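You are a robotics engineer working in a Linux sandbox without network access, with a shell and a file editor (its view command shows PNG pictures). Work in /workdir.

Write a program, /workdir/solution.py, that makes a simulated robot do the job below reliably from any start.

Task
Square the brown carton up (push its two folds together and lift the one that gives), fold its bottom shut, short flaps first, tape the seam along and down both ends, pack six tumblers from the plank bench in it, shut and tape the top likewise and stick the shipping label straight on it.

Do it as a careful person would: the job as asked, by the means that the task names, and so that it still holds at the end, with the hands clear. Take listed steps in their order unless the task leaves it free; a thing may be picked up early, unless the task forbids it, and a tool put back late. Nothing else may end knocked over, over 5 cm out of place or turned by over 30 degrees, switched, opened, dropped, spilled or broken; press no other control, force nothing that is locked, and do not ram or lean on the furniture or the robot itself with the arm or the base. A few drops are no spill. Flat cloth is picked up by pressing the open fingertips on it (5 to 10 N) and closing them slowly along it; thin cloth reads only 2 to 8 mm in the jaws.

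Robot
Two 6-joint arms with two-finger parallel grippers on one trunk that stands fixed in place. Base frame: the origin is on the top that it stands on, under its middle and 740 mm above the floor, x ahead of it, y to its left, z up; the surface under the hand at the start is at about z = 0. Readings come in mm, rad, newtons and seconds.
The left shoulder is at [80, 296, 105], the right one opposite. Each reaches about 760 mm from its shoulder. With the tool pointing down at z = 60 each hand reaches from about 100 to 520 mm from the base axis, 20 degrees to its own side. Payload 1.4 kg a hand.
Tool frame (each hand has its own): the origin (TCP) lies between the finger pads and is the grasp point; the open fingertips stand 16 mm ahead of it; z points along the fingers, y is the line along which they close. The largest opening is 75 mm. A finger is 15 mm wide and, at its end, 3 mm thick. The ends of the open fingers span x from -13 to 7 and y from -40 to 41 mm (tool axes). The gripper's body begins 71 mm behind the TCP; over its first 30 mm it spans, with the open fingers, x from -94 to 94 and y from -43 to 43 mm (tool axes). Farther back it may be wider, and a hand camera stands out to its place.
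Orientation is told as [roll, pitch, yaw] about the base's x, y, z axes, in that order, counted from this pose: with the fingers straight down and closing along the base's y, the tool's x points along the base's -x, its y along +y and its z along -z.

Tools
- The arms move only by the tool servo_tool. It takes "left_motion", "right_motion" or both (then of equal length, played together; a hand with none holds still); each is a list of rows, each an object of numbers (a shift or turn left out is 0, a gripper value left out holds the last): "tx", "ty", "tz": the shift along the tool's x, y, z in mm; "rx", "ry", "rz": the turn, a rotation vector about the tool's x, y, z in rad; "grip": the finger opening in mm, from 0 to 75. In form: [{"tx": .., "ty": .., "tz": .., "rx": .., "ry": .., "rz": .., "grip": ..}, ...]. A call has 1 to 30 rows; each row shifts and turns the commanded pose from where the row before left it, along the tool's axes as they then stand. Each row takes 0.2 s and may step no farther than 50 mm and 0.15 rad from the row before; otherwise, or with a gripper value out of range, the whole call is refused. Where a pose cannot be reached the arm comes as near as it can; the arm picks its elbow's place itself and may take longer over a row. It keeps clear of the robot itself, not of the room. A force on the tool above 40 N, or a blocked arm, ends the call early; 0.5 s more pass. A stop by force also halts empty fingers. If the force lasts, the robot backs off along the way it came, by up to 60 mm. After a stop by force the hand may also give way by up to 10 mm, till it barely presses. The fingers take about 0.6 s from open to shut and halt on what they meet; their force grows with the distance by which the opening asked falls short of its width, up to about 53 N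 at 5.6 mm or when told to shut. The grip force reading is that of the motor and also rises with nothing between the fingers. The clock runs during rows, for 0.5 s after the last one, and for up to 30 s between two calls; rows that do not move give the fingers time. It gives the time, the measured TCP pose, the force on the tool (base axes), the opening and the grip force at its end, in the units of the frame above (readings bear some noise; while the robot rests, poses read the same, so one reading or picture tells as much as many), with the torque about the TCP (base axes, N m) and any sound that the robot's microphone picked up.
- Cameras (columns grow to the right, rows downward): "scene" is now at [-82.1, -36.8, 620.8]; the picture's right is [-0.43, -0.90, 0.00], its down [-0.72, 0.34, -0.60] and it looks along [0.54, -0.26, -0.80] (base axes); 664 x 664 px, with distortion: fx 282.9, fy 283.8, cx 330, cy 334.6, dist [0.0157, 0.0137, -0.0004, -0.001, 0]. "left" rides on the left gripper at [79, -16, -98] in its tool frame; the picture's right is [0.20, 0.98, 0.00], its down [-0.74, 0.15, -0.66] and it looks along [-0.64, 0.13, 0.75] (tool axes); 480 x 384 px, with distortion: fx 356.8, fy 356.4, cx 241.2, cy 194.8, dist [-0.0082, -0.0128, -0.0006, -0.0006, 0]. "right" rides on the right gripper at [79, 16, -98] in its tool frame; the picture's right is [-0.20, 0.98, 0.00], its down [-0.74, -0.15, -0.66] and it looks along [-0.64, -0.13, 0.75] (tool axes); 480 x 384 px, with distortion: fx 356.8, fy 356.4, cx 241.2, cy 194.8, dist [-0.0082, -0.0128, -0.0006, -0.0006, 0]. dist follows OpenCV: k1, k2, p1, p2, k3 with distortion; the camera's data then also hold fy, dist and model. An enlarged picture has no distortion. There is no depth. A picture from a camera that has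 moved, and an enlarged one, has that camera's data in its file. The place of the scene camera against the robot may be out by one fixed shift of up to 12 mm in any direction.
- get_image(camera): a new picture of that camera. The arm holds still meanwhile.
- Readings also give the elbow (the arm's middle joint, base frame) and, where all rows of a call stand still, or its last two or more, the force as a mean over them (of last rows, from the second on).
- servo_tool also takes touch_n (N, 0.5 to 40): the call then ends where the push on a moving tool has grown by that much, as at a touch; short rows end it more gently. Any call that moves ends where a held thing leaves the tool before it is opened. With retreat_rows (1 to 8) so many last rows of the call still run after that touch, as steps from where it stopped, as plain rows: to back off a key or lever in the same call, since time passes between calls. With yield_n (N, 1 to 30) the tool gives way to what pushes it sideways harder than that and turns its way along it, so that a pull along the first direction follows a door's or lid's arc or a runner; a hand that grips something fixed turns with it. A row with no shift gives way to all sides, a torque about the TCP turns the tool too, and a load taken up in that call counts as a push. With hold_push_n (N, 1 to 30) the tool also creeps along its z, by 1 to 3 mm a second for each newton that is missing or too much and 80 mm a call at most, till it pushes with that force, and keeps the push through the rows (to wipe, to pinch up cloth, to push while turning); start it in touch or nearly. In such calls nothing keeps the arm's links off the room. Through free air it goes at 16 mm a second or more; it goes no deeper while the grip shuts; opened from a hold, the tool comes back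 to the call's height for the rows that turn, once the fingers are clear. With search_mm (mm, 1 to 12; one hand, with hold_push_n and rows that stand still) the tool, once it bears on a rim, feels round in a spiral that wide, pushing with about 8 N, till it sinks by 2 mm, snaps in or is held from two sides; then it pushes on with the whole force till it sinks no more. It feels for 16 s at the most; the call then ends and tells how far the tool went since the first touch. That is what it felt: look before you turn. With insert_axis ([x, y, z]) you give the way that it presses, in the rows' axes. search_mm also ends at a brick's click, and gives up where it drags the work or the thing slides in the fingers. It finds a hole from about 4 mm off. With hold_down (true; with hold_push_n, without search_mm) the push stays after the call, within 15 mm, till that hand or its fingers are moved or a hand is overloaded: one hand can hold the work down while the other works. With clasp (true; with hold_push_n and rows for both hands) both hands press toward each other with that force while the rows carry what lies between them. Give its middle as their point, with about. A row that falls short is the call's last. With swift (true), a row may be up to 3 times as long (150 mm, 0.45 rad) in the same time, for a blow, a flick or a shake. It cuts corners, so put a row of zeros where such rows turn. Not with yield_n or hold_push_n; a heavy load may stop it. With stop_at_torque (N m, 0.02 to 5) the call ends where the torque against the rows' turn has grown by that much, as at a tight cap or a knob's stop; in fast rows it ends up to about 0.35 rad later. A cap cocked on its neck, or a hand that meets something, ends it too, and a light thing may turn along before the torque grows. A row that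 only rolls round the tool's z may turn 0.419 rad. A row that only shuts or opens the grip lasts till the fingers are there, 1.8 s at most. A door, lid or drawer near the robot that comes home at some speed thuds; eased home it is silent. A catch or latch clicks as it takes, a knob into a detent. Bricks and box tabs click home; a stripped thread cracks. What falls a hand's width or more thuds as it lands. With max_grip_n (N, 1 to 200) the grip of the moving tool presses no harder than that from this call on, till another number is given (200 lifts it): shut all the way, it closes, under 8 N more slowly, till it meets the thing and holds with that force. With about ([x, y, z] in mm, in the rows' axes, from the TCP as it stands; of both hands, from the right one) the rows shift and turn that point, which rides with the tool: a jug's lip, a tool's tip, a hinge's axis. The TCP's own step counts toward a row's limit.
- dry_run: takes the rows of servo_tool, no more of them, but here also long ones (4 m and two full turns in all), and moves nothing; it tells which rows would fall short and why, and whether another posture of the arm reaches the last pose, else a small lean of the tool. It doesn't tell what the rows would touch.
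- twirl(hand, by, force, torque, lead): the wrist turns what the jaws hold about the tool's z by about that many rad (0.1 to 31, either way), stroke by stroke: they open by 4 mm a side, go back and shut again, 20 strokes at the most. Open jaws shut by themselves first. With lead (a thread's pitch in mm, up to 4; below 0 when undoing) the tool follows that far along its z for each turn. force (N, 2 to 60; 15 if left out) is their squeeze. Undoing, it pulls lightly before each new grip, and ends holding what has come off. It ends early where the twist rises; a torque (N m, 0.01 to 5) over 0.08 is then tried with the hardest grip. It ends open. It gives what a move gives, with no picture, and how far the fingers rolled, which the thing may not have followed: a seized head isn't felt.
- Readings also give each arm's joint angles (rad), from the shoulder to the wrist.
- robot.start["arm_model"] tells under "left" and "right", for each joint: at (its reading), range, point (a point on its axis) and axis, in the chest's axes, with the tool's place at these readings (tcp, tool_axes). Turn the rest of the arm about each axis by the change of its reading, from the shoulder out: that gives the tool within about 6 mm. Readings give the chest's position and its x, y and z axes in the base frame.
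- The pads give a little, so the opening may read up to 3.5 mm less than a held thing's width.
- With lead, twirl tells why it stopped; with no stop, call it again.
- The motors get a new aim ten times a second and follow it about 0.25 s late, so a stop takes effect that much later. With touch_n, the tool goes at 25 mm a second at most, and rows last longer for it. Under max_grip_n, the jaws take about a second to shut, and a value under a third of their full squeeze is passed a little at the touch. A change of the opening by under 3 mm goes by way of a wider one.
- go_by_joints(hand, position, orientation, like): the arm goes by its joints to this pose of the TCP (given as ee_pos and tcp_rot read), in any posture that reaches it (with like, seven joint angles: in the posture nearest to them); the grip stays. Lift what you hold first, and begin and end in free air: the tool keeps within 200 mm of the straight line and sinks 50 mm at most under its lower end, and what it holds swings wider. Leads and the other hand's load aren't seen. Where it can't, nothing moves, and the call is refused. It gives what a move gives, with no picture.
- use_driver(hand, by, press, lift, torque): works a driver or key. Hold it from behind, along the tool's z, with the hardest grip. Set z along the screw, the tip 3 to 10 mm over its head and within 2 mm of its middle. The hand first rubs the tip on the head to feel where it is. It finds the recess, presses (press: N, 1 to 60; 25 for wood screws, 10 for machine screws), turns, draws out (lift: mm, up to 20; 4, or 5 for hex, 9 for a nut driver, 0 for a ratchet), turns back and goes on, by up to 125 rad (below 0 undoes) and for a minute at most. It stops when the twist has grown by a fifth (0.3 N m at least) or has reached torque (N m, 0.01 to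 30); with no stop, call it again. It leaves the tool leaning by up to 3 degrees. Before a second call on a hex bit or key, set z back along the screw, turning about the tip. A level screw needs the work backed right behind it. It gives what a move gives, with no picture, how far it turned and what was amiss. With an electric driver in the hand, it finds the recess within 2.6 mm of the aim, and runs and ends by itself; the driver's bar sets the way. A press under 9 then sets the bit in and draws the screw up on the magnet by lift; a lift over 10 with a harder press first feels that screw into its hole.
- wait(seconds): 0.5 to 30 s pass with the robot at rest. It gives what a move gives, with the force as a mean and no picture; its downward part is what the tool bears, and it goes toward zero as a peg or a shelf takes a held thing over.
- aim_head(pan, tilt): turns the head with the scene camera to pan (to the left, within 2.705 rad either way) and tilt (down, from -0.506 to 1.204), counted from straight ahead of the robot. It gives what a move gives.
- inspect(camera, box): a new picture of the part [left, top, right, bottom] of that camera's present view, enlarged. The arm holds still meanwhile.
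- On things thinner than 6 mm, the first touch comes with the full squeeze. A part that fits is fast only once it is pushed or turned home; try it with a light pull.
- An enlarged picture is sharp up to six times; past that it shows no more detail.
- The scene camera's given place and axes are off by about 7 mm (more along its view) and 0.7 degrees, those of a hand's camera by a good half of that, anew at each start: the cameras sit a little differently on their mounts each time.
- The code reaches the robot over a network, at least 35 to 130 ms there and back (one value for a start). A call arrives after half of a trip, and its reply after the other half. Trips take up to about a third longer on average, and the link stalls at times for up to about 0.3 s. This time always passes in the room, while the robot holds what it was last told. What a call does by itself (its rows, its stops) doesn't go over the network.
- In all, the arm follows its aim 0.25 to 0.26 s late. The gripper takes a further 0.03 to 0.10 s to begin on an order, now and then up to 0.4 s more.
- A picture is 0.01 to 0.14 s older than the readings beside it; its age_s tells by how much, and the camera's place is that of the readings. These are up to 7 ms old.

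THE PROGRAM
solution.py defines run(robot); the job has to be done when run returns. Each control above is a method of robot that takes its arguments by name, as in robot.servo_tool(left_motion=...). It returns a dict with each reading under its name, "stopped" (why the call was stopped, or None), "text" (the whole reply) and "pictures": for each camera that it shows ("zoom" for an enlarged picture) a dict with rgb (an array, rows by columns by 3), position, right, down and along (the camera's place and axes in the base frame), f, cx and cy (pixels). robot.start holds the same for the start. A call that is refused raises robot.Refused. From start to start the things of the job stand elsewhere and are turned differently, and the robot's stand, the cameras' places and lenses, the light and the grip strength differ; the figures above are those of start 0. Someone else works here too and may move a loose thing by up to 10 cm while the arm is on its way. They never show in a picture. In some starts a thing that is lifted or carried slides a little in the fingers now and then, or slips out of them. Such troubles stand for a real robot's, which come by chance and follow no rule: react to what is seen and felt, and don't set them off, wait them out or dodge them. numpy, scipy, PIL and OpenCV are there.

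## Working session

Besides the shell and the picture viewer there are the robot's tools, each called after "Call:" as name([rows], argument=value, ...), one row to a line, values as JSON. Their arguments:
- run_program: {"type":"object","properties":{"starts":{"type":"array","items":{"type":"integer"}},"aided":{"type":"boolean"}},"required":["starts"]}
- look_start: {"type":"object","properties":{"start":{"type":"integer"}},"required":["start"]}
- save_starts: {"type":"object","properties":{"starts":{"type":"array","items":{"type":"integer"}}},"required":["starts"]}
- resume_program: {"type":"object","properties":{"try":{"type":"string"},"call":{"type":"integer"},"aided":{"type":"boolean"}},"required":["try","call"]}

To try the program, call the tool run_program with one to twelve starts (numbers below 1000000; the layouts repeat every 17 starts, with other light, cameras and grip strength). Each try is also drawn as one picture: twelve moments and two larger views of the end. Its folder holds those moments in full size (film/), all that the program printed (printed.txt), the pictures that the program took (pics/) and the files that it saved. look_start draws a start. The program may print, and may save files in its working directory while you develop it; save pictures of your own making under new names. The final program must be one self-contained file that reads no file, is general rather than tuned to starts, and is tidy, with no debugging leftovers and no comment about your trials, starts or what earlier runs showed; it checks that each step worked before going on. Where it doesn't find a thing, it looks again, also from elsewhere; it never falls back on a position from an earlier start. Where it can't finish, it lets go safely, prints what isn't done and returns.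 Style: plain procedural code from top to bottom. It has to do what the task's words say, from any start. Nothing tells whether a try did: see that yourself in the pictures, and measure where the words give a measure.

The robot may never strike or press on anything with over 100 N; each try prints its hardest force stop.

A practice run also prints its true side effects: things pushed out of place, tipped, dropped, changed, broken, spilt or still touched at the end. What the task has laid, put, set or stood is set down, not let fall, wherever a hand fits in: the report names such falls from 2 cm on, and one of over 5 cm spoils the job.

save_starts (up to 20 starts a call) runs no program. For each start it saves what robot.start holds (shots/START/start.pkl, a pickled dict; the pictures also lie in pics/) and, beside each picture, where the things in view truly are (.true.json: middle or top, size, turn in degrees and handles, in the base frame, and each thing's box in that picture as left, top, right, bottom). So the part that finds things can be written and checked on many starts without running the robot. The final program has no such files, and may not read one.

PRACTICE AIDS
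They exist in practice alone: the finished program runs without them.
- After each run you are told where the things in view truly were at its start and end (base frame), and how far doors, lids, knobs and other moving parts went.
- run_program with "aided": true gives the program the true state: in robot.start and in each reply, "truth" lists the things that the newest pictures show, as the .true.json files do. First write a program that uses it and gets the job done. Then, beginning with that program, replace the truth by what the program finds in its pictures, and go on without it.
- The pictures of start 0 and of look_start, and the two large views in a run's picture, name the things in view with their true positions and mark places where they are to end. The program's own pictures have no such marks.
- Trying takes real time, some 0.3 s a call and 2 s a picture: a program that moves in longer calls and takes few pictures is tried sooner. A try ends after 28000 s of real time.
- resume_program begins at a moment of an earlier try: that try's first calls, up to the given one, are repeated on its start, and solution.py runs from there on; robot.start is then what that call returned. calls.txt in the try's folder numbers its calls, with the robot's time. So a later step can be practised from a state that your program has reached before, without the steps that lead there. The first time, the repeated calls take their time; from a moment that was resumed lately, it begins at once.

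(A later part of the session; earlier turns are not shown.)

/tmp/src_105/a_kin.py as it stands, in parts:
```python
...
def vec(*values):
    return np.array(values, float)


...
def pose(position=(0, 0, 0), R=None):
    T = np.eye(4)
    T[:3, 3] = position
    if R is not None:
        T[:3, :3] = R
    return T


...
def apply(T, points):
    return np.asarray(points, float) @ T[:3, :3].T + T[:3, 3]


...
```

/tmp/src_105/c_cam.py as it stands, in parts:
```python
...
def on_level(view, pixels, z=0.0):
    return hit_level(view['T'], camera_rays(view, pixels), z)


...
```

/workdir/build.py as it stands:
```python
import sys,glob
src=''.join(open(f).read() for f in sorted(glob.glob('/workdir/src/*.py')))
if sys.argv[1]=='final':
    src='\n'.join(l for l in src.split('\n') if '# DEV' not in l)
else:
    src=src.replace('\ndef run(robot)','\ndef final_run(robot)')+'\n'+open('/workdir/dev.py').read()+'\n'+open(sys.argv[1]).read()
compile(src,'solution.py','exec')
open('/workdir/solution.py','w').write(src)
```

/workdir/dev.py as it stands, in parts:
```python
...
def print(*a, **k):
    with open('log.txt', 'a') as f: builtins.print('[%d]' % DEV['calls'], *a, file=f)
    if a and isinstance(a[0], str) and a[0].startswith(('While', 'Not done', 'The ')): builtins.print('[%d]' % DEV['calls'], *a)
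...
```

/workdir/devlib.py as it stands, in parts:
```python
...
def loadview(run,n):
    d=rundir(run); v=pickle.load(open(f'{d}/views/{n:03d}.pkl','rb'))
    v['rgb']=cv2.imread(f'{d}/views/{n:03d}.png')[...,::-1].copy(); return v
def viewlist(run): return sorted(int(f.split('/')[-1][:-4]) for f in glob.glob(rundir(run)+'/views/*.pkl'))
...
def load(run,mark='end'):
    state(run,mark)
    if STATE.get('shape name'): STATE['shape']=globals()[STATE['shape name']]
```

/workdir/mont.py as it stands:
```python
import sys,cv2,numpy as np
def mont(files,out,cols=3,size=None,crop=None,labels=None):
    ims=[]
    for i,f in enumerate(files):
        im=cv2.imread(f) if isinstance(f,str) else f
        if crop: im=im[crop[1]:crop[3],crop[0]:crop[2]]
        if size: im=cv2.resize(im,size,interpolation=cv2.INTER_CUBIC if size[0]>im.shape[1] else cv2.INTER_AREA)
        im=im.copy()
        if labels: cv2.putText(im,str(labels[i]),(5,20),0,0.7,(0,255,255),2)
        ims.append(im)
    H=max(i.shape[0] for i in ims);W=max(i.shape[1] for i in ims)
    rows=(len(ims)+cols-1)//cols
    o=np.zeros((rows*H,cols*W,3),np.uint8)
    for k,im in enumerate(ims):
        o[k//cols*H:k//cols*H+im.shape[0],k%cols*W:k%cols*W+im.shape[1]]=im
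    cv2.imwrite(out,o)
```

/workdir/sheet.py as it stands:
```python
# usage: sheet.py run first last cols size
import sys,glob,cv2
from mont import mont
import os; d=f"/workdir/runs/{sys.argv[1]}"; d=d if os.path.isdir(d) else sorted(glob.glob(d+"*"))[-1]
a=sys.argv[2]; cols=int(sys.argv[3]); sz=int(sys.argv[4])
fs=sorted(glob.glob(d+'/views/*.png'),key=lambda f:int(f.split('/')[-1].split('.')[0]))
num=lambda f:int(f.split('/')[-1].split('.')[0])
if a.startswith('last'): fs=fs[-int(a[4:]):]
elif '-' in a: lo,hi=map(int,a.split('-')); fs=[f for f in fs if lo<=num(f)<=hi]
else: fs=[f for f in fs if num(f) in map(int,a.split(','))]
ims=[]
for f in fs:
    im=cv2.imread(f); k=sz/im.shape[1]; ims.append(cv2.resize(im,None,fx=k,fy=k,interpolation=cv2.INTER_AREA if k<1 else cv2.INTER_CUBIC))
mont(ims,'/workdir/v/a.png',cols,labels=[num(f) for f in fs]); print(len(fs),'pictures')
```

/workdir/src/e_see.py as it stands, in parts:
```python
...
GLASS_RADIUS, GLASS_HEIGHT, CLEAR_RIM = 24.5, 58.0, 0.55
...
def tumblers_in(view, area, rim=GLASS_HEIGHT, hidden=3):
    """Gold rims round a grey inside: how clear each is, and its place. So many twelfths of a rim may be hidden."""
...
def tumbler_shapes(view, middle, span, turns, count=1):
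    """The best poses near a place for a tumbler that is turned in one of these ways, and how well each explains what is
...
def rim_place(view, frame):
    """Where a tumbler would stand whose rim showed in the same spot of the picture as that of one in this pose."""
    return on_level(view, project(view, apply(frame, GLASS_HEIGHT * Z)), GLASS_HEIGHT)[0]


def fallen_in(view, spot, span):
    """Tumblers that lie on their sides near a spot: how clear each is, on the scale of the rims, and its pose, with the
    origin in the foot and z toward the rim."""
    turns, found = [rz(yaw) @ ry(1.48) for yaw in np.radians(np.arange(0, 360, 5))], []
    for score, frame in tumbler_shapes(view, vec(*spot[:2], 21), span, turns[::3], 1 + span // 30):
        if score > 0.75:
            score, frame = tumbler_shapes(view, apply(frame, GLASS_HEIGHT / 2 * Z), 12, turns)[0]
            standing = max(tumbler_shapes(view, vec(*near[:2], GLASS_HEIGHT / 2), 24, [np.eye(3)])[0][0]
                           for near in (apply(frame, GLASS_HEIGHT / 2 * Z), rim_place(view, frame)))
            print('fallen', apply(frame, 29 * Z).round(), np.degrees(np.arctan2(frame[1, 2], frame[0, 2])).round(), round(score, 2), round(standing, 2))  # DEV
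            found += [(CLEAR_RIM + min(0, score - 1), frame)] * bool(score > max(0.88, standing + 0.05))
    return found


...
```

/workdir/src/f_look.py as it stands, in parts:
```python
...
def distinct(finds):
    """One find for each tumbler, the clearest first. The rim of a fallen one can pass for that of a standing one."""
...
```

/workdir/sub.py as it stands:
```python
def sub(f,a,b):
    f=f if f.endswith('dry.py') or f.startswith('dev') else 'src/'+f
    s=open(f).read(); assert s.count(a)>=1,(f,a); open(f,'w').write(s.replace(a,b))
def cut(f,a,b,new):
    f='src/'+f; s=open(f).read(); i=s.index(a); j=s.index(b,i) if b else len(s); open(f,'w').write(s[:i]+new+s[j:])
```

```bash
cd /workdir && cat src/k_tape.py
```

```text
# ---------------------------------------------------------------- taping

PALM, PALM_PUSH = vec(7, 0, 10), 13.0
GUN_GRIP = pose((25, 0, -2), np.diag([1.0, -1, -1]) @ ry(0.17))
GUN_OUTLINE = np.vstack([ring_of(radius, centre + z * Z, count) for z in (-26, 26)
                         for centre, radius, count in ((ROLL, ROLL_RADIUS, 10), (ROLLER, 12, 4), (vec(219, -9, 0), 3, 1))]
                        + [(u, 0, z) for u in (-64, 0) for z in (-16, 16)])
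GUN_PARTS, GUN_OPENING, GUN_WEIGHT, GUN_BALANCE = ('gun', 'handle'), 48, 3.6, vec(105, 10, 0)


def gun_hold(gun, reversed_, ample=25):
    """The plainest grip with ample room on a gun that lies on either side, with its roll under the hand's camera or the
    other way round: the margin, and the hand's pose in the gun's frame."""
    spots, tilts = ((-5, -35), (0.5, 0.75, 1.0)) if reversed_ else ((15, -15), (0.1, -0.17, 0.35, -0.5))
    poses = (pose((*apply(gun, along * X)[:2], 25 + 14 * abs(roll)),
                  turn_matrix(roll * gun[:3, 0]) @ leaning(yaw_of(gun) + np.pi * (not reversed_), tilt))
             for roll in (0, 0.25, -0.25, 0.45, -0.45) for along in spots for tilt in tilts)
    margin, way = roomiest('right', ([T, raised('right', T, 100)] for T in poses), GUN_OPENING, GUN_PARTS, ample=ample)
    return margin, inverse(gun) @ way[0]


def gun_grasp_room(gun, anyhow=False):
    if anyhow:
        return max(gun_hold(gun, reversed_)[0] for reversed_ in (True, False))
    grasp = gun @ GUN_GRIP
    return roomiest('right', [[grasp, raised('right', grasp, 100)]], GUN_OPENING, GUN_PARTS)[0]


def confirm_gun():
    """Finds the gun's handle in the right hand's camera, close to where it was."""
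    gun = STATE['gun']
    seen, _ = fit_gun(view := look('right'), gun)
    values, inside = sample(view, apply(seen, level_grid(-50, 45, -5, 5, 4)) + 14 * Z, red_parts(view).astype(np.float32))
    red = values[inside].mean() if inside.any() else 0
    offset = apply(inverse(gun) @ seen, GUN_GRIP[:3, 3]) - GUN_GRIP[:3, 3]
    print('confirm gun', round(red, 2), offset.round(1), np.degrees(apart(seen, gun)[1]).round(1))  # DEV
    if red < 0.5 or np.linalg.norm(offset) > (25 if STATE.get('gun dropped') else 14) or apart(seen, gun)[1] > 0.1:
        raise Trouble('the tape gun has been moved')
    return shifted(gun, gun[:3, :3] @ offset)


def gun_dragged(gun, spot, shift):
    """Where the gun ends when one spot of it is taken along by that shift: it swings till its friction trails."""
    friction = GUN_BALANCE + 17 * X * (shift @ rz(bearing(gun[:3, 3]))[:, 0] < 0)
    for _ in range(10):
        gun = shifted(swung(gun, spot, 1.4e-4 * np.cross(gun[:3, :3] @ (spot - friction), shift / 10)[2]), shift / 10)
    return gun


def tip_drag(spots, _):
    """Poses for the shut fingertips on these spots, as steep as the reach allows: their pads grip only when steep."""
    way = []
    for spot in spots:
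        poses = (fingers_at(spot, leaning(bearing(spot), tilt), DRAG_TIP) for tilt in np.arange(0.3, 0.76, 0.05))
        way.append(next((T for T in poses if reach_margin('right', T) > 0.07 and true_joints('right', T)[2] > 0.7), None))
        if way[-1] is None:
            return None
    return [raised('right', way[0], 50), *way, raised('right', way[-1], 50)], 0, DRAG_TIP


def edge_drag(spots, short):
    """Poses for the hand on its side, which reaches farther: the upper finger's pad on these spots, that short of the
    roll's middle, the lower finger before the roll."""
    before = max(31, 63 - short)
    point = vec(1.5, np.hypot(before, 39) / 2, 16)
    way = [fingers_at(spot, leaning(bearing(spot), np.arctan2(39, before)) @ rz(np.pi / 2), point) for spot in spots]
    if all(reach_margin('right', T) > 0.025 for T in way):
        ends = [shifted(way[k], rz(bearing(spots[k])) @ (-24, 0, 27)) for k in (0, -1)]
        return [ends[0], *way, ends[1]], 2 * point[1], point
    return None


def touch_gun(way, point):
    """Sets a point of the hand lightly on the gun, and gives how much higher than expected that reads."""
    move(step=10, right=[between(way[1], way[0], 0.3), pushing('right', way[1], -3 * Z, point)])
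    return apply(where('right'), point)[2] - apply(way[1], point)[2]


def slide_gun(way, opening, point):
    """Presses a point of the hand on the gun and takes it along, in one go that begins and ends with a light touch. Near
    the edge of the roll, the hand's camera first checks where it has come down."""
    travel({'right': opening}, right=way[0])
    level = touch_gun(way, point)
    if opening:
        seen, share = fit_gun(look('right'), shifted(STATE['gun'], level * Z))
        off = (apply(seen @ inverse(STATE['gun']) @ way[1], point) - apply(where('right'), point)) * [1, 1, 0]
        print('   landed', off.round(), round(share, 2), round(level))  # DEV
        if share > 0.3 and 5 < np.linalg.norm(off) < 30:
            way = [shifted(T, off) for T in way]
            level = touch_gun(way, point)
    level = np.clip(level, -12, 10) * Z
    stretch = [shifted(T, level) for T in way[1:-1] + way[-2:-1]]
    pull = BENCH_FRICTION * (8 + GUN_WEIGHT) * unit(apply(stretch[-1], point) - apply(stretch[0], point))
    forces = [-8 * Z] + [pull - 8 * Z] * len(stretch) + [-3 * Z]
    move(step=30, right=[pushing('right', T, force, point) for T, force in zip([stretch[0], *stretch, stretch[-1]], forces)])
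    print('   slid', level[2].round(), (apply(where('right'), point) - apply(stretch[-1], point)).round())  # DEV
    move(step=15, right=[between(way[-2], way[-1], 0.25), way[-1]])


def drag_gun(goal):
    """Slides the gun a stretch toward the goal, pressing on that spot of its roll which lets it swing the right way.
    Tells whether there was a way to get it closer."""
    def miss(T):
        return np.linalg.norm(apply(T, GUN_BALANCE) - apply(goal, GUN_BALANCE)) + 150 * apart(T, goal)[1]

    gun, options = STATE['gun'], []
    outward = gun[:3, :3].T @ rz(bearing(apply(gun, ROLL)))
    holds = [(tip_drag, off, (np.linalg.norm(off - 6 * X) / 15) ** 4) for off in patch(-30, 30, -30, 30, 6) if off @ off < 900]
    holds += [(edge_drag, vec(-short, side, 0), 12 + short / 2 + abs(side) / 2) for short in (10, 20, 31, 37) for side in range(-20, 16, 5)]
    for length, (poses, off, risk) in itertools.product((160, 130, 100, 70, 40), holds):
        spot = ROLL + outward @ (off + 26 * Z)
        shift = apply(goal, spot) - apply(gun, spot)
        shift *= length / max(length, np.linalg.norm(shift))
        end = gun_dragged(gun, spot, shift)
        if miss(end) < miss(gun) - 12 and (poses is tip_drag or length <= 130):
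            spots = np.linspace(apply(gun, spot), apply(end, spot), 2 + int(np.linalg.norm(shift) / (19 if poses is tip_drag else 25)))
            options.append((miss(end) + risk, poses, spots, -off[0], end))
    boxes = [box for name, box in STATE['solids'].items() if name not in GUN_PARTS]
    for _, poses, spots, short, end in sorted(options, key=lambda option: option[0]):
        plan = poses(spots, short)
        if (plan and roomiest('right', [plan[0]], plan[1], GUN_PARTS)[0] > 2
                and sweep_room(frames_along([gun, end], 60), GUN_OUTLINE, boxes) > 10):
            print('drag gun', poses.__name__, (outward.T @ (apply(inverse(gun), spots[0]) - ROLL)).round(), (spots[-1] - spots[0]).round(), end[:2, 3].round(), np.degrees(yaw_of(end)).round())  # DEV
            slide_gun(*plan)
            note_gun(end)
            see_gun()
            return True
    return False


def on_bench(gun):
    grid, free = STATE['wood']
    return (apart(gun, STATE['homes']['gun'])[0] < 45 and apart(gun, STATE['homes']['gun'])[1] < 0.6
            or free.ravel()[np.linalg.norm(grid - apply(gun, 60 * X), axis=2).argmin()] > 60)


def gun_berth():
    """The nearest place where the hand can grip the gun from above, and to which it has a free way."""
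    gun, anyhow = STATE['gun'], STATE.get('gun dropped')
    if gun_grasp_room(gun, anyhow) > 17:
        return gun
    boxes = [box for name, box in STATE['solids'].items() if name not in GUN_PARTS] + WORK_ZONE * (not anyhow)
    goals = (shifted(swung(gun, 0 * X, turn), shift) for turn in np.radians([0, -15, 15, -30, 30])
             for shift in patch(-480, 60, -150, 480, 30))
    goals = sorted((T for T in goals if 165 < base_distance('right', T[:3, 3]) < 410), key=lambda T: np.dot(apart(T, gun), (1, 150)))
    return next((T for T in goals if on_bench(T) and sweep_room(frames_along([gun, T], 60), GUN_OUTLINE, boxes) > 20
                 and gun_grasp_room(T, anyhow) > 22), gun)


def gun_lane():
    """The part of the bench that the gun will be slid over, once the carton and the tumblers are gone from it."""
    solids = STATE['solids']
    STATE['solids'] = {name: box for name, box in solids.items() if name != 'carton' and name not in STATE['tumblers']}
    berth = gun_berth()
    STATE['solids'] = solids
    return [solid(T, (-64, 250), (-50, 100), (0, 100)) for T in frames_along([STATE['gun'], berth], 60) if berth is not STATE['gun']]


def draw_gun_near():
    """Slides the gun over the bench till the hand can grip it from above."""
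    for _ in range(8):
        berth = gun_berth()
        print('gun goal', berth[:2, 3], np.degrees(yaw_of(berth)))  # DEV
        if berth is STATE['gun'] or not drag_gun(berth):
            break
    if gun_grasp_room(STATE['gun']) < 3:
        raise Trouble('the tape gun cannot be brought within reach')


def note_gun_grip(grip):
    STATE['gun grip'] = grip
    STATE['held']['right'] = apply(inverse(grip), GUN_OUTLINE)
    STATE['load']['right'] = (GUN_WEIGHT, apply(inverse(grip), GUN_BALANCE))


def lift_gun(grip):
    travel({'right': GUN_OPENING}, right=raised('right', STATE['gun'] @ grip, 80))
    gun = confirm_gun()
    grasp = gun @ grip
    sideways = grasp[:3, 2] @ gun[:3, 1]
    move(step=15, right=shifted(grasp, 30 * (Z - sideways * gun[:3, 1])))
    steer('right', grasp, within=2.5)
    if not 17 < set_grip('right', 0, max_grip_n=200) < 27 + 12 * abs(sideways):
        set_grip('right', GUN_OPENING)
        raise Trouble('the fingers have missed the tape gun')
    held = inverse(gun) @ where('right')
    STATE['holding']['right'] = ('gun', None, None)
    note_gun_grip(pose(held[:3, 3] * [1, 0, 1], tool_axes(held[:3, 2] * [1, 0, 1], held[1, 1] * Y)))
    for part in GUN_PARTS:
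        del STATE['solids'][part]
    move(step=15, right=[shifted(grasp, 30 * Z), raised('right', grasp, 100)])


def take_gun():
    see_gun()
    draw_gun_near()
    STATE.setdefault('gun berth', STATE['gun'])
    lift_gun(GUN_GRIP)


def resting_gun():
    """How the held gun is to lie at its berth: as it first did, or else turned so that the hand has room."""
    def margin(gun):
        grasp = gun @ STATE['gun grip']
        return min(roomiest('right', [[grasp, raised('right', grasp, 100)]], GUN_OPENING)[0],
                   gun_hold(gun, True)[0] if flipped else gun_grasp_room(gun), 18)

    berth, flipped = STATE['gun berth'], STATE['gun grip'][2, 2] > 0
    if not STATE.get('gun dropped'):
        return berth
    lie = place(0, 2 * ROLL[1], 0) @ FLIPPED if flipped else np.eye(4)  # the roll keeps its place on the bench
    return max((swung(berth @ place(along, 0, 0), ROLL, turn) @ lie
                for along in (0, 50, 100) for turn in np.radians([0, 15, -15, 30])), key=margin)


def put_gun_down():
    gun = resting_gun()
    spot = gun @ STATE['gun grip']
    travel(right=raised('right', spot, 100))
    move(step=15, right=shifted(spot, 25 * Z))
    lead = steer('right', shifted(spot, 10 * Z), within=3)
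    move(step=5, right=shifted(spot, lead - 4 * Z))
    STATE['load']['right'] = (0, None)
    move(step=5, right=shifted(spot, lead))
    let_go('right', GUN_OPENING)
    note_gun(gun)
    move(step=20, right=[shifted(spot, 30 * Z), raised('right', spot, 80)])


def tape_end_in(view, gun):
    """How far along and across the gun the tape round its roller lies from where it should, and how surely."""
    sight = apply(inverse(gun), view['T'][:3, 3]) - ROLLER
    rim = ROLLER + 12 * unit(np.cross(Z, sight)) * np.sign(-sight[1])
    grid = level_grid(-60, 45, -70, 70, 0.5) @ rx(np.pi / 2).T
    shares = cv2.morphologyEx(tape_shares(view, apply(gun, rim + grid)), cv2.MORPH_OPEN, np.ones((5, 41)))
    shares = cv2.morphologyEx(shares, cv2.MORPH_CLOSE, np.ones((45, 1)))  # bridges the gloss on the roller
    tape = np.zeros((121, 129), np.float32)
    tape[36:], tape[60:, 16:-16], tape[36:60, 16:-16] = -1, 1, -1
    scores = cv2.filter2D(shares - 0.5, -1, tape / np.abs(tape).sum())
    return grid[scores > scores.max() - 0.005].mean(0), scores.max()


def let_gun_hang(first, last):
    """Eases the grip till the gun swings down by its weight, and takes the hand from one pose to another meanwhile."""
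    move(right=first)
    for force in (28, 18, 12):
        set_grip('right', 0, max_grip_n=force)
        pause(1)
    snap(corners(where('right'), (-300, 300), (-50, 50), (-100, 300)))  # DEV
    move(turn=0.06, right=last)
    set_grip('right', 0, max_grip_n=200)
    snap(corners(where('right'), (-300, 300), (-50, 50), (-100, 300)))  # DEV


def turn_gun_over():
    """Lets the gun swing round the fingertips, from the one side of the hand to the other."""
    ways = ([pose(rz(azimuth) @ (330, 0, 350) + (60, -300, 0), leaning(azimuth, tilt)) for tilt in (0.9, 1.3, 1.72)]
            for azimuth in (-0.8, -1.1, -0.5, -1.4))
    way = roomiest('right', ways, ample=60)[1]
    travel(right=way[0])
    let_gun_hang(way[0], way[-1])
    note_gun_grip(shifted(GUN_GRIP, -35 * X))


def recover_gun():
    """Brings a dropped gun to lie right side up where it can be gripped. Each round slides it nearer, or carries it to its
    berth by whatever grip has room."""
    see_gun()
    if len(STATE['packed']) < 6:
        gather_tumblers()
        if gun_grasp_room(STATE['gun'], True) < 10:
            clear_tumblers(WORK_ZONE + gun_lane() + [solid(STATE[key], (-130, 250), (-60, 90), (-99, 99)) for key in ('gun', 'gun berth')])
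    for _ in range(10):
        gun = STATE['gun']
        flipped = gun[2, 2] < 0
        if not flipped and gun_grasp_room(gun) > 10:
            STATE['gun dropped'] = False
            return
        margin, grip = max((gun_hold(gun, reversed_, 10) for reversed_ in (flipped, not flipped)), key=lambda hold: hold[0])
        print('recover gun', flipped, round(margin), grip[0, [0, 2]].round(1))  # DEV
        if margin > 3:
            lift_gun(grip)
            if flipped and grip[0, 0] < 0:
                turn_gun_over()
            put_gun_down()
            see_gun()
        elif not drag_gun(gun_berth()):
            break
    raise Trouble('the dropped tape gun cannot be taken up again')


def true_up_gun():
    """Sees how the upright gun has slid and swung in the fingers, and allows for it."""
    grip = STATE['gun grip']
    for tried in range(3):
        if tried:
            upright = aim('right')
            let_gun_hang(*[upright @ pose(R=ry(-0.45))] * 2)  # the angle that friction still holds
            move(right=upright)
        gun = where('right') @ inverse(grip)
        (along, _, sideways), score = tape_end_in(look_at(corners(gun, (170, 290), (-44,), (-70, 70))), gun)
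        print('gun along, sideways', along.round(1), sideways.round(1), score.round(2))  # DEV
        if score > 0.25 and abs(sideways) < 35:
            note_gun_grip(pose(grip[:3, 3] - along * X, ry(sideways / 190) @ grip[:3, :3]))
            if abs(along) < 30:
                return
            break
    raise Trouble('the tape gun is not in the hand as it should be')


def gun_pose(carton, along, z, slope):
    """The gun with its roller that far along the seam toward the robot, its handle raised by slope (degrees)."""
    c, s = np.cos(np.radians(slope)), np.sin(np.radians(slope))
    return carton @ fingers_at((-along, 0, z), np.array([[c, s, 0], [0, 0, -1], [-s, c, 0]]), ROLLER) @ STATE['gun grip']


def palm_spot(top, spots, opening):
    """The roomiest of these (x, y, lean, yaw) for laying the left hand's fingers on the carton, straight edges down."""
    ways = ([STATE['carton'] @ on_wall(vec(x, y, top + 4), rz(yaw) @ -Y, 0 * Z, lean)] for x, y, lean, yaw in spots)
    return roomiest('left', ways, opening, ['carton'], extra=lambda T: pushing_room('left', T, -PALM_PUSH * Z, opening))[1][0]


def hold_flaps_shut(top):
    """Lays the open left fingers across the seam, and gives that pose. The near finger comes down last, since its tip
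    would butt against the edge of the right flap."""
    def press(down, z, back, roll):
        T = shifted(across, z * Z + back * sideways) @ pose(far_tip, rz(-roll)) @ pose(-far_tip)
        return pushing('left', T, -down * Z, PALM)

    forward, sideways, far_tip = STATE['carton'][:3, 0], STATE['carton'][:3, 1], vec(7, 25, 16)
    for y in (-22, -31, -16):
        across = palm_spot(top, [(-44, y, 0.1 if top > 130 else 0.17, -0.4)], 50)
        travel({'left': 50}, left=press(0, 75, 0, 0.3))
        confirm_carton()
        move(step=10, left=[press(*station) for station in (
            (1, 45, 0, 0.3), (1, 22, 7, 0.3), (1, 10, 9, 0.3), (4, 0, 9, 0.3), (7, 0, 9, 0.25), (7, 0, 9, 0))])
        print('   palm at', tip_in(STATE['carton'], 'left').round() - top * Z)  # DEV
        lean_on('left', 2 * forward - PALM_PUSH * Z, PALM)
        print('   palm at', tip_in(STATE['carton'], 'left').round() - top * Z)  # DEV
        if apply(where('left'), TIP)[2] < top + 12:
            return shifted(across, 9 * sideways)
        move(step=12, left=[where('left'), press(0, 75, 0, 0.3)])
    raise Trouble('the flaps do not go down under the hand')


def tape_seam(shut, depth):
    """The left hand holds the flaps shut; the gun rolls up the far end, along the seam and down the near end, that deep
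    on both. Tells whether it laid one unbroken strip and cut it off."""
    top, forward, sideways = shut['height'] + 47.5, STATE['carton'][:3, 0], STATE['carton'][:3, 1]
    offset = np.zeros(3)

    def roller():
        return apply(inverse(STATE['gun grip']), ROLLER)

    def reached():
        return tip_in(STATE['carton'], 'right', roller()) - top * Z

    def roll(*stations):
        """Each station: along, height over the top, slope, and the pushes toward the robot and down."""
        carton = STATE['carton'] @ pose(offset)
        move(step=7, turn=0.06, right=[pushing('right', gun_pose(carton, along, top + z, slope), -onward * forward - down * Z, roller())
                                       for along, z, slope, onward, down in stations])
        offset[1] = np.clip(offset[1] - 0.6 * reached()[1], -15, 15)
        print('   roll', stations[-1], reached().round(), offset.round(), STATE['reading'].get('heard') or '')  # DEV
        return str(STATE['reading'].get('heard'))

    def roll_on_top(along, slope):
        heard = roll((along, 12, slope, 1, 5.3))
        if along + reached()[0] > 22:
            roll((-reached()[0], 45, slope, 0, 0), (-200, 45, 88, 0, 0))  # tears the tape off while the carton is held
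            raise Trouble('the roller is caught')
        offset[0] = np.clip(offset[0] - 0.5 * (along + reached()[0]), -12, 12)
        offset[2] = np.clip(reached()[2] - 12, -12, 12)
        return heard

    def press(down, z=0):
        return pushing('left', shifted(beside, z * Z), -down * Z)

    across = hold_flaps_shut(top)
    view, bare = carton_view(STATE['carton'], shut, 20), shut | {'taped': False}
    carton, support, skew = fit_skewed(view, bare, fit_carton(view, bare, STATE['carton'], 16, 0.08)[0])
    DEV_CARTON(carton, [support, skew])  # DEV
    if support < 0.55:
        raise Trouble('the carton does not stand shut under the hand')
    note_carton(carton, STATE['shape'], skew)
    STATE['solids']['carton'] = solid(carton, (-105, 105), (-75, 75), (0, top))
    beside = palm_spot(top, [(10, 55, lean, yaw) for yaw in (-0.5, -0.7, -0.3) for lean in (0.5, 0.65)], 10)
    travel(right=gun_pose(carton, -130, top + 40, 88))
    true_up_gun()
    for push in (5.5, 7.5, None):
        if push is None:
            roll((-130, 40, 88, 0, 0))
            raise Trouble('the tape does not take on the far end')
        roll((-130, -depth, 88, 0, 0))
        heard = roll((-116, -depth, 88, 0, 0), (-116, -depth, 88, 1.5, -0.5), (-116, -depth, 88, 3, -1), (-116, -depth, 88, push, -1))
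        heard += roll((-116, -25, 88, push, -0.5))
        middle = roll((-116, -4, 88, push, -0.5))
        if 'rip' in heard + middle:
            break
        roll((-130, -4, 88, 0, 0))
    middle += roll((-116, -4, 88, 1.5, 0))
    offset[0] = np.clip(reached()[0] - 114, -6, 6)
    middle += roll((-116, 8, 88, 1.5, -1))
    for hop in (20, 28, 36):
        middle += roll((-112, hop, 88, 0.5, -1), (-94, hop, 88, 0, 0))
        if reached()[0] < 102:
            break
    middle += roll((-94, 12, 88, 0.5, 3)) + roll_on_top(-88, 88) + roll_on_top(-48, 88)
    snap()  # DEV
    move(step=12, left=[pushing('left', across, -2 * Z, PALM), shifted(across, 20 * Z - 9 * sideways)])
    move(step=12, grips={'left': 10}, left=[press(0, 25), press(4), press(7)])
    lean_on('left', -PALM_PUSH * Z)
    for station in ((-10, 70), (35, 55), (70, 42), (92, 35)):
        middle += roll_on_top(*station)
    middle += roll((102, 12, 30, 1, 4.5), (112, 12, 30, 1, 1), (128, 8, 30, 0, 0))
    offset[[0, 2]] = 0, offset[2] / 2
    middle += roll((128, -15, 30, 0, 0))
    lean_on('left', -2 * forward - PALM_PUSH * Z)
    middle += roll((116, -15, 30, -3, 0.5), (116, -15, 30, -6, 0.7), (116, -27, 30, -6, 0.7))
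    roll((116, -depth, 30, -6, 0.7))
    snap()  # DEV
    down = reached()[2] < 14 - depth
    cut = any('snap' in roll((116, -depth, slope, -4, 0)) for slope in (42, 52, 62))
    roll((135, -depth, 50, 0, 0), (145, 30, 55, 0, 0))
    move(step=15, left=[press(2), press(0, 60)])
    return down and cut and 'rip' in middle and 'snap' not in middle


def tape_shows():
    """Whether the last picture of the carton shows tape all along the seam and down the near end."""
    top = STATE['shape']['height'] + 48
    lines = ([(x, y, top) for x in range(-96, 97, 6) for y in (-12, 12)], [(-104, y, top - z) for z in range(6, 33, 4) for y in (-12, 12)])
    shares = [tape_shares(STATE['carton view'], apply(STATE['carton'], [line])).mean() for line in lines]
    print('tape shows', shares)  # DEV
    return shares[0] > 0.9 and shares[1] > 0.8
```

```bash
cd /workdir && cat > t.py <<'E'
from devlib import *
# offline check of the new merging on saved views
load('106_start154','trouble2') if False else None
import re
for run,lo,hi in (('106_start154',480,514),('106_start163',100,118),('106_start162',125,146),('106_start160',160,190)):
    load(run,'survey'); found=[]
    for c in viewlist(run):
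        if lo<=c<=hi:
            v=loadview(run,c)
            if v['rgb'].shape[0]<600 or v['K'][0,0]<400: continue
            p=on_level(v,np.array([[v['K'][0,2],v['K'][1,2]]]),58)[0]
            for score,frame in fallen_in(v,p,140)+[(s,pose((*sp,0))) for s,sp in tumblers_in(v,(p[0]-124,p[0]+124,p[1]-139,p[1]+139))]:
                m=apply(frame,29*Z)
                if abs(m[0]-p[0])<130 and abs(m[1]-p[1])<145: found.append((score,np.array([m,rim_place(v,frame)]),frame))
    print(run,[(round(float(s),2),pl[0][:2].round().tolist(),'S' if f[2,2]>.5 else 'F') for s,pl,f in distinct(found)])
E
python3 t.py | grep -v ^fallen; python3 build.py final && python3 lint.py && rm -rf /tmp/src_107 && cp -r src /tmp/src_107
```

```text
106_start154 [(0.83, [382.0, -140.0], 'S'), (0.55, [285.0, 22.0], 'F'), (0.55, [171.0, 10.0], 'F')]
106_start163 [(0.93, [191.0, 17.0], 'S')]
106_start162 [(0.79, [361.0, -199.0], 'S')]
106_start160 [(1.0, [310.0, -160.0], 'S'), (0.92, [253.0, -218.0], 'S'), (0.92, [310.0, -275.0], 'S'), (0.55, [347.0, 57.0], 'F')]
long lines 0 False
```

```bash
cd /workdir && sed -i "s/if v\['rgb'\].shape\[0\]<600 or v\['K'\]\[0,0\]<400: continue/if v['K'][0,0]<400: continue/" t.py && python3 t.py | grep -v ^fallen
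```

```text
106_start154 [(0.83, [382.0, -140.0], 'S'), (0.55, [285.0, 22.0], 'F'), (0.55, [171.0, 10.0], 'F')]
106_start163 [(0.93, [191.0, 17.0], 'S')]
106_start162 [(0.79, [361.0, -199.0], 'S')]
106_start160 [(1.0, [310.0, -160.0], 'S'), (0.92, [253.0, -218.0], 'S'), (0.92, [310.0, -275.0], 'S'), (0.55, [347.0, 57.0], 'F')]
```

```bash
cd /workdir && sed -i "s/            p=on_level(v,np.array(\[\[v\['K'\]\[0,2\],v\['K'\]\[1,2\]\]\]),58)\[0\]/            p=on_level(v,np.array([v['rgb'].shape[1::-1]])\/2,58)[0]/; s/<130 and abs(m\[1\]-p\[1\])<145/<150 and abs(m[1]-p[1])<165/; s/-124,p\[0\]+124,p\[1\]-139,p\[1\]+139/-150,p[0]+150,p[1]-165,p[1]+165/; s/fallen_in(v,p,140)/fallen_in(v,p,170)/" t.py && python3 t.py | grep -v ^fallen
```

```text
106_start154 [(0.81, [382.0, -140.0], 'S'), (0.74, [422.0, -220.0], 'S'), (0.65, [422.0, 200.0], 'S'), (0.58, [200.0, 365.0], 'S'), (0.55, [289.0, 21.0], 'F'), (0.55, [526.0, 286.0], 'F'), (0.55, [528.0, -403.0], 'F'), (0.52, [169.0, 12.0], 'F')]
106_start163 [(0.95, [161.0, 196.0], 'S'), (0.91, [191.0, 17.0], 'S'), (0.9, [268.0, 144.0], 'S'), (0.9, [150.0, 91.0], 'S'), (0.61, [460.0, 101.0], 'S'), (0.57, [381.0, 140.0], 'S'), (0.55, [524.0, -472.0], 'F')]
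106_start162 [(0.98, [188.0, 82.0], 'S'), (0.91, [198.0, 160.0], 'S'), (0.89, [206.0, 300.0], 'S'), (0.82, [361.0, -199.0], 'S'), (0.7, [361.0, 342.0], 'S'), (0.55, [339.0, 146.0], 'F'), (0.55, [508.0, -333.0], 'F'), (0.44, [516.0, -264.0], 'F')]
106_start160 [(1.0, [312.0, -159.0], 'S'), (0.99, [255.0, -216.0], 'S'), (0.99, [312.0, -273.0], 'S'), (0.8, [482.0, -200.0], 'S'), (0.79, [421.0, -120.0], 'S'), (0.55, [348.0, 58.0], 'F')]
```

```bash
cd /workdir && python3 t.py | grep "^fallen \[3[34]" ; python3 sheet.py 106_start162 132,133,134 3 520; python3 - <<'E'
from devlib import *
for c in (132,160,186):
    try:
        v=loadview('106_start162',c); print(c,[(t['centre'],t['tilt']) for t in v['truth'] if 'tumbler' in t['name']])
    except Exception as e: print(e)
E
```

```text
fallen [340. 143.  21.] 180.0 0.68 0.89
fallen [339. 146.  21.] 30.0 1.29 1.23
fallen [343. 312.  21.] 65.0 0.66 0.88
fallen [338. 146.  21.] 25.0 1.25 1.28
fallen [343.  58.  21.] -160.0 0.98 0.95
fallen [346.  57.  21.] -170.0 0.97 0.95
fallen [348.  58.  21.] -175.0 1.0 0.94
fallen [348.  58.  21.] -175.0 1.04 0.95
3 pictures
132 [([363.0, 341.0, 29.0], 0), ([360.0, -199.0, 29.0], 0), ([331.0, 145.0, 29.0], 0), ([189.0, 83.0, 29.0], 0), ([208.0, 301.0, 29.0], 0), ([199.0, 161.0, 29.0], 0)]
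160 [([363.0, 341.0, 29.0], 0), ([360.0, -199.0, 29.0], 0), ([323.0, 142.0, 29.0], 0), ([189.0, 83.0, 29.0], 0), ([208.0, 301.0, 29.0], 0), ([199.0, 161.0, 29.0], 0)]
[Errno 2] No such file or directory: '/workdir/runs/106_start162/views/186.pkl'
```

View /workdir/v/a.png

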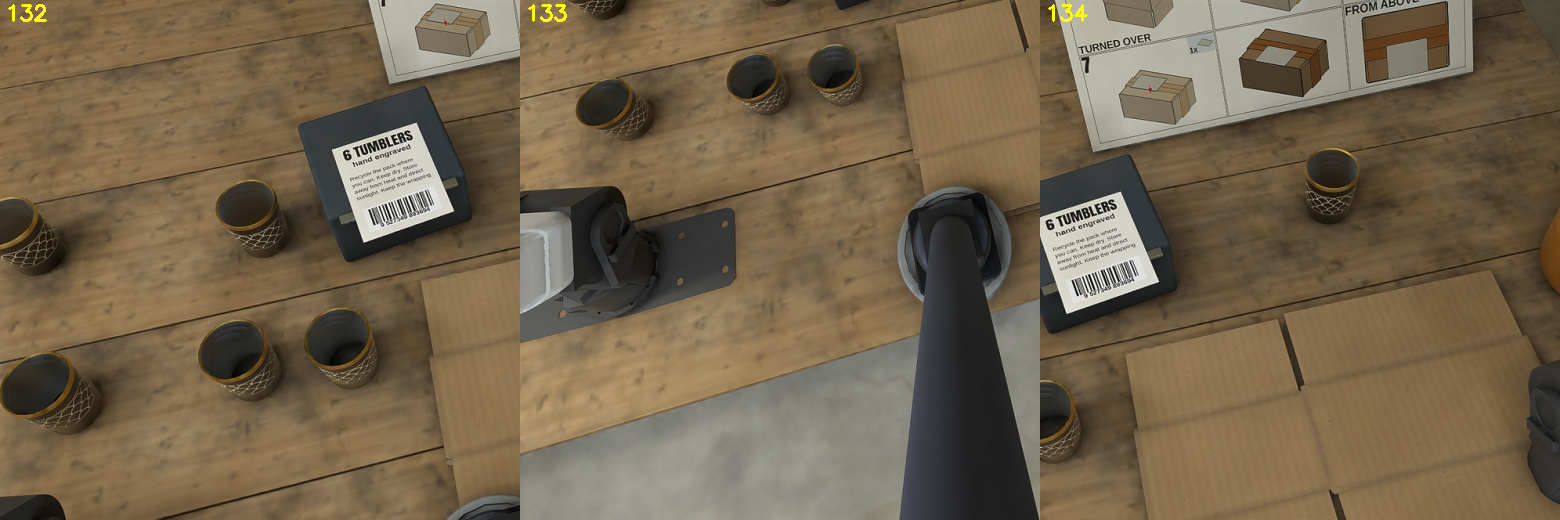

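```bash
cd /workdir && python3 - <<'E'
from sub import sub
sub('e_see.py','''            standing = max(tumbler_shapes(view, vec(*near[:2], GLASS_HEIGHT / 2), 24, [np.eye(3)])[0][0]
                           for near in (apply(frame, GLASS_HEIGHT / 2 * Z), rim_place(view, frame)))
''','''            x, y, _ = apply(frame, GLASS_HEIGHT / 2 * Z)
            standing = max(tumbler_shapes(view, vec(*near[:2], GLASS_HEIGHT / 2), 24, [np.eye(3)])[0][0]
                           for near in ((x, y), rim_place(view, frame)))
            standing += 0.15 * bool(tumblers_in(view, (x - 20, x + 20, y - 20, y + 20)))
''')
sub('e_see.py','max(0.88, standing + 0.05))','max(0.88, standing + 0.02))')
E
python3 t.py | grep -v ^fallen; python3 build.py final && python3 lint.py && rm -rf /tmp/src_107 && cp -r src /tmp/src_107
```

```text
106_start154 [(0.81, [382.0, -140.0], 'S'), (0.74, [422.0, -220.0], 'S'), (0.65, [422.0, 200.0], 'S'), (0.58, [200.0, 365.0], 'S'), (0.55, [289.0, 21.0], 'F'), (0.55, [526.0, 286.0], 'F'), (0.55, [528.0, -403.0], 'F'), (0.52, [169.0, 12.0], 'F')]
106_start163 [(0.95, [161.0, 196.0], 'S'), (0.91, [191.0, 17.0], 'S'), (0.9, [268.0, 144.0], 'S'), (0.9, [150.0, 91.0], 'S'), (0.61, [460.0, 101.0], 'S'), (0.57, [381.0, 140.0], 'S'), (0.55, [524.0, -472.0], 'F')]
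106_start162 [(0.98, [188.0, 82.0], 'S'), (0.91, [198.0, 160.0], 'S'), (0.89, [206.0, 300.0], 'S'), (0.82, [361.0, -199.0], 'S'), (0.7, [361.0, 342.0], 'S'), (0.66, [330.0, 146.0], 'S'), (0.55, [508.0, -333.0], 'F'), (0.44, [516.0, -264.0], 'F')]
106_start160 [(1.0, [312.0, -159.0], 'S'), (0.99, [255.0, -216.0], 'S'), (0.99, [312.0, -273.0], 'S'), (0.8, [482.0, -200.0], 'S'), (0.79, [421.0, -120.0], 'S'), (0.55, [348.0, 58.0], 'F')]
long lines 0 False
```

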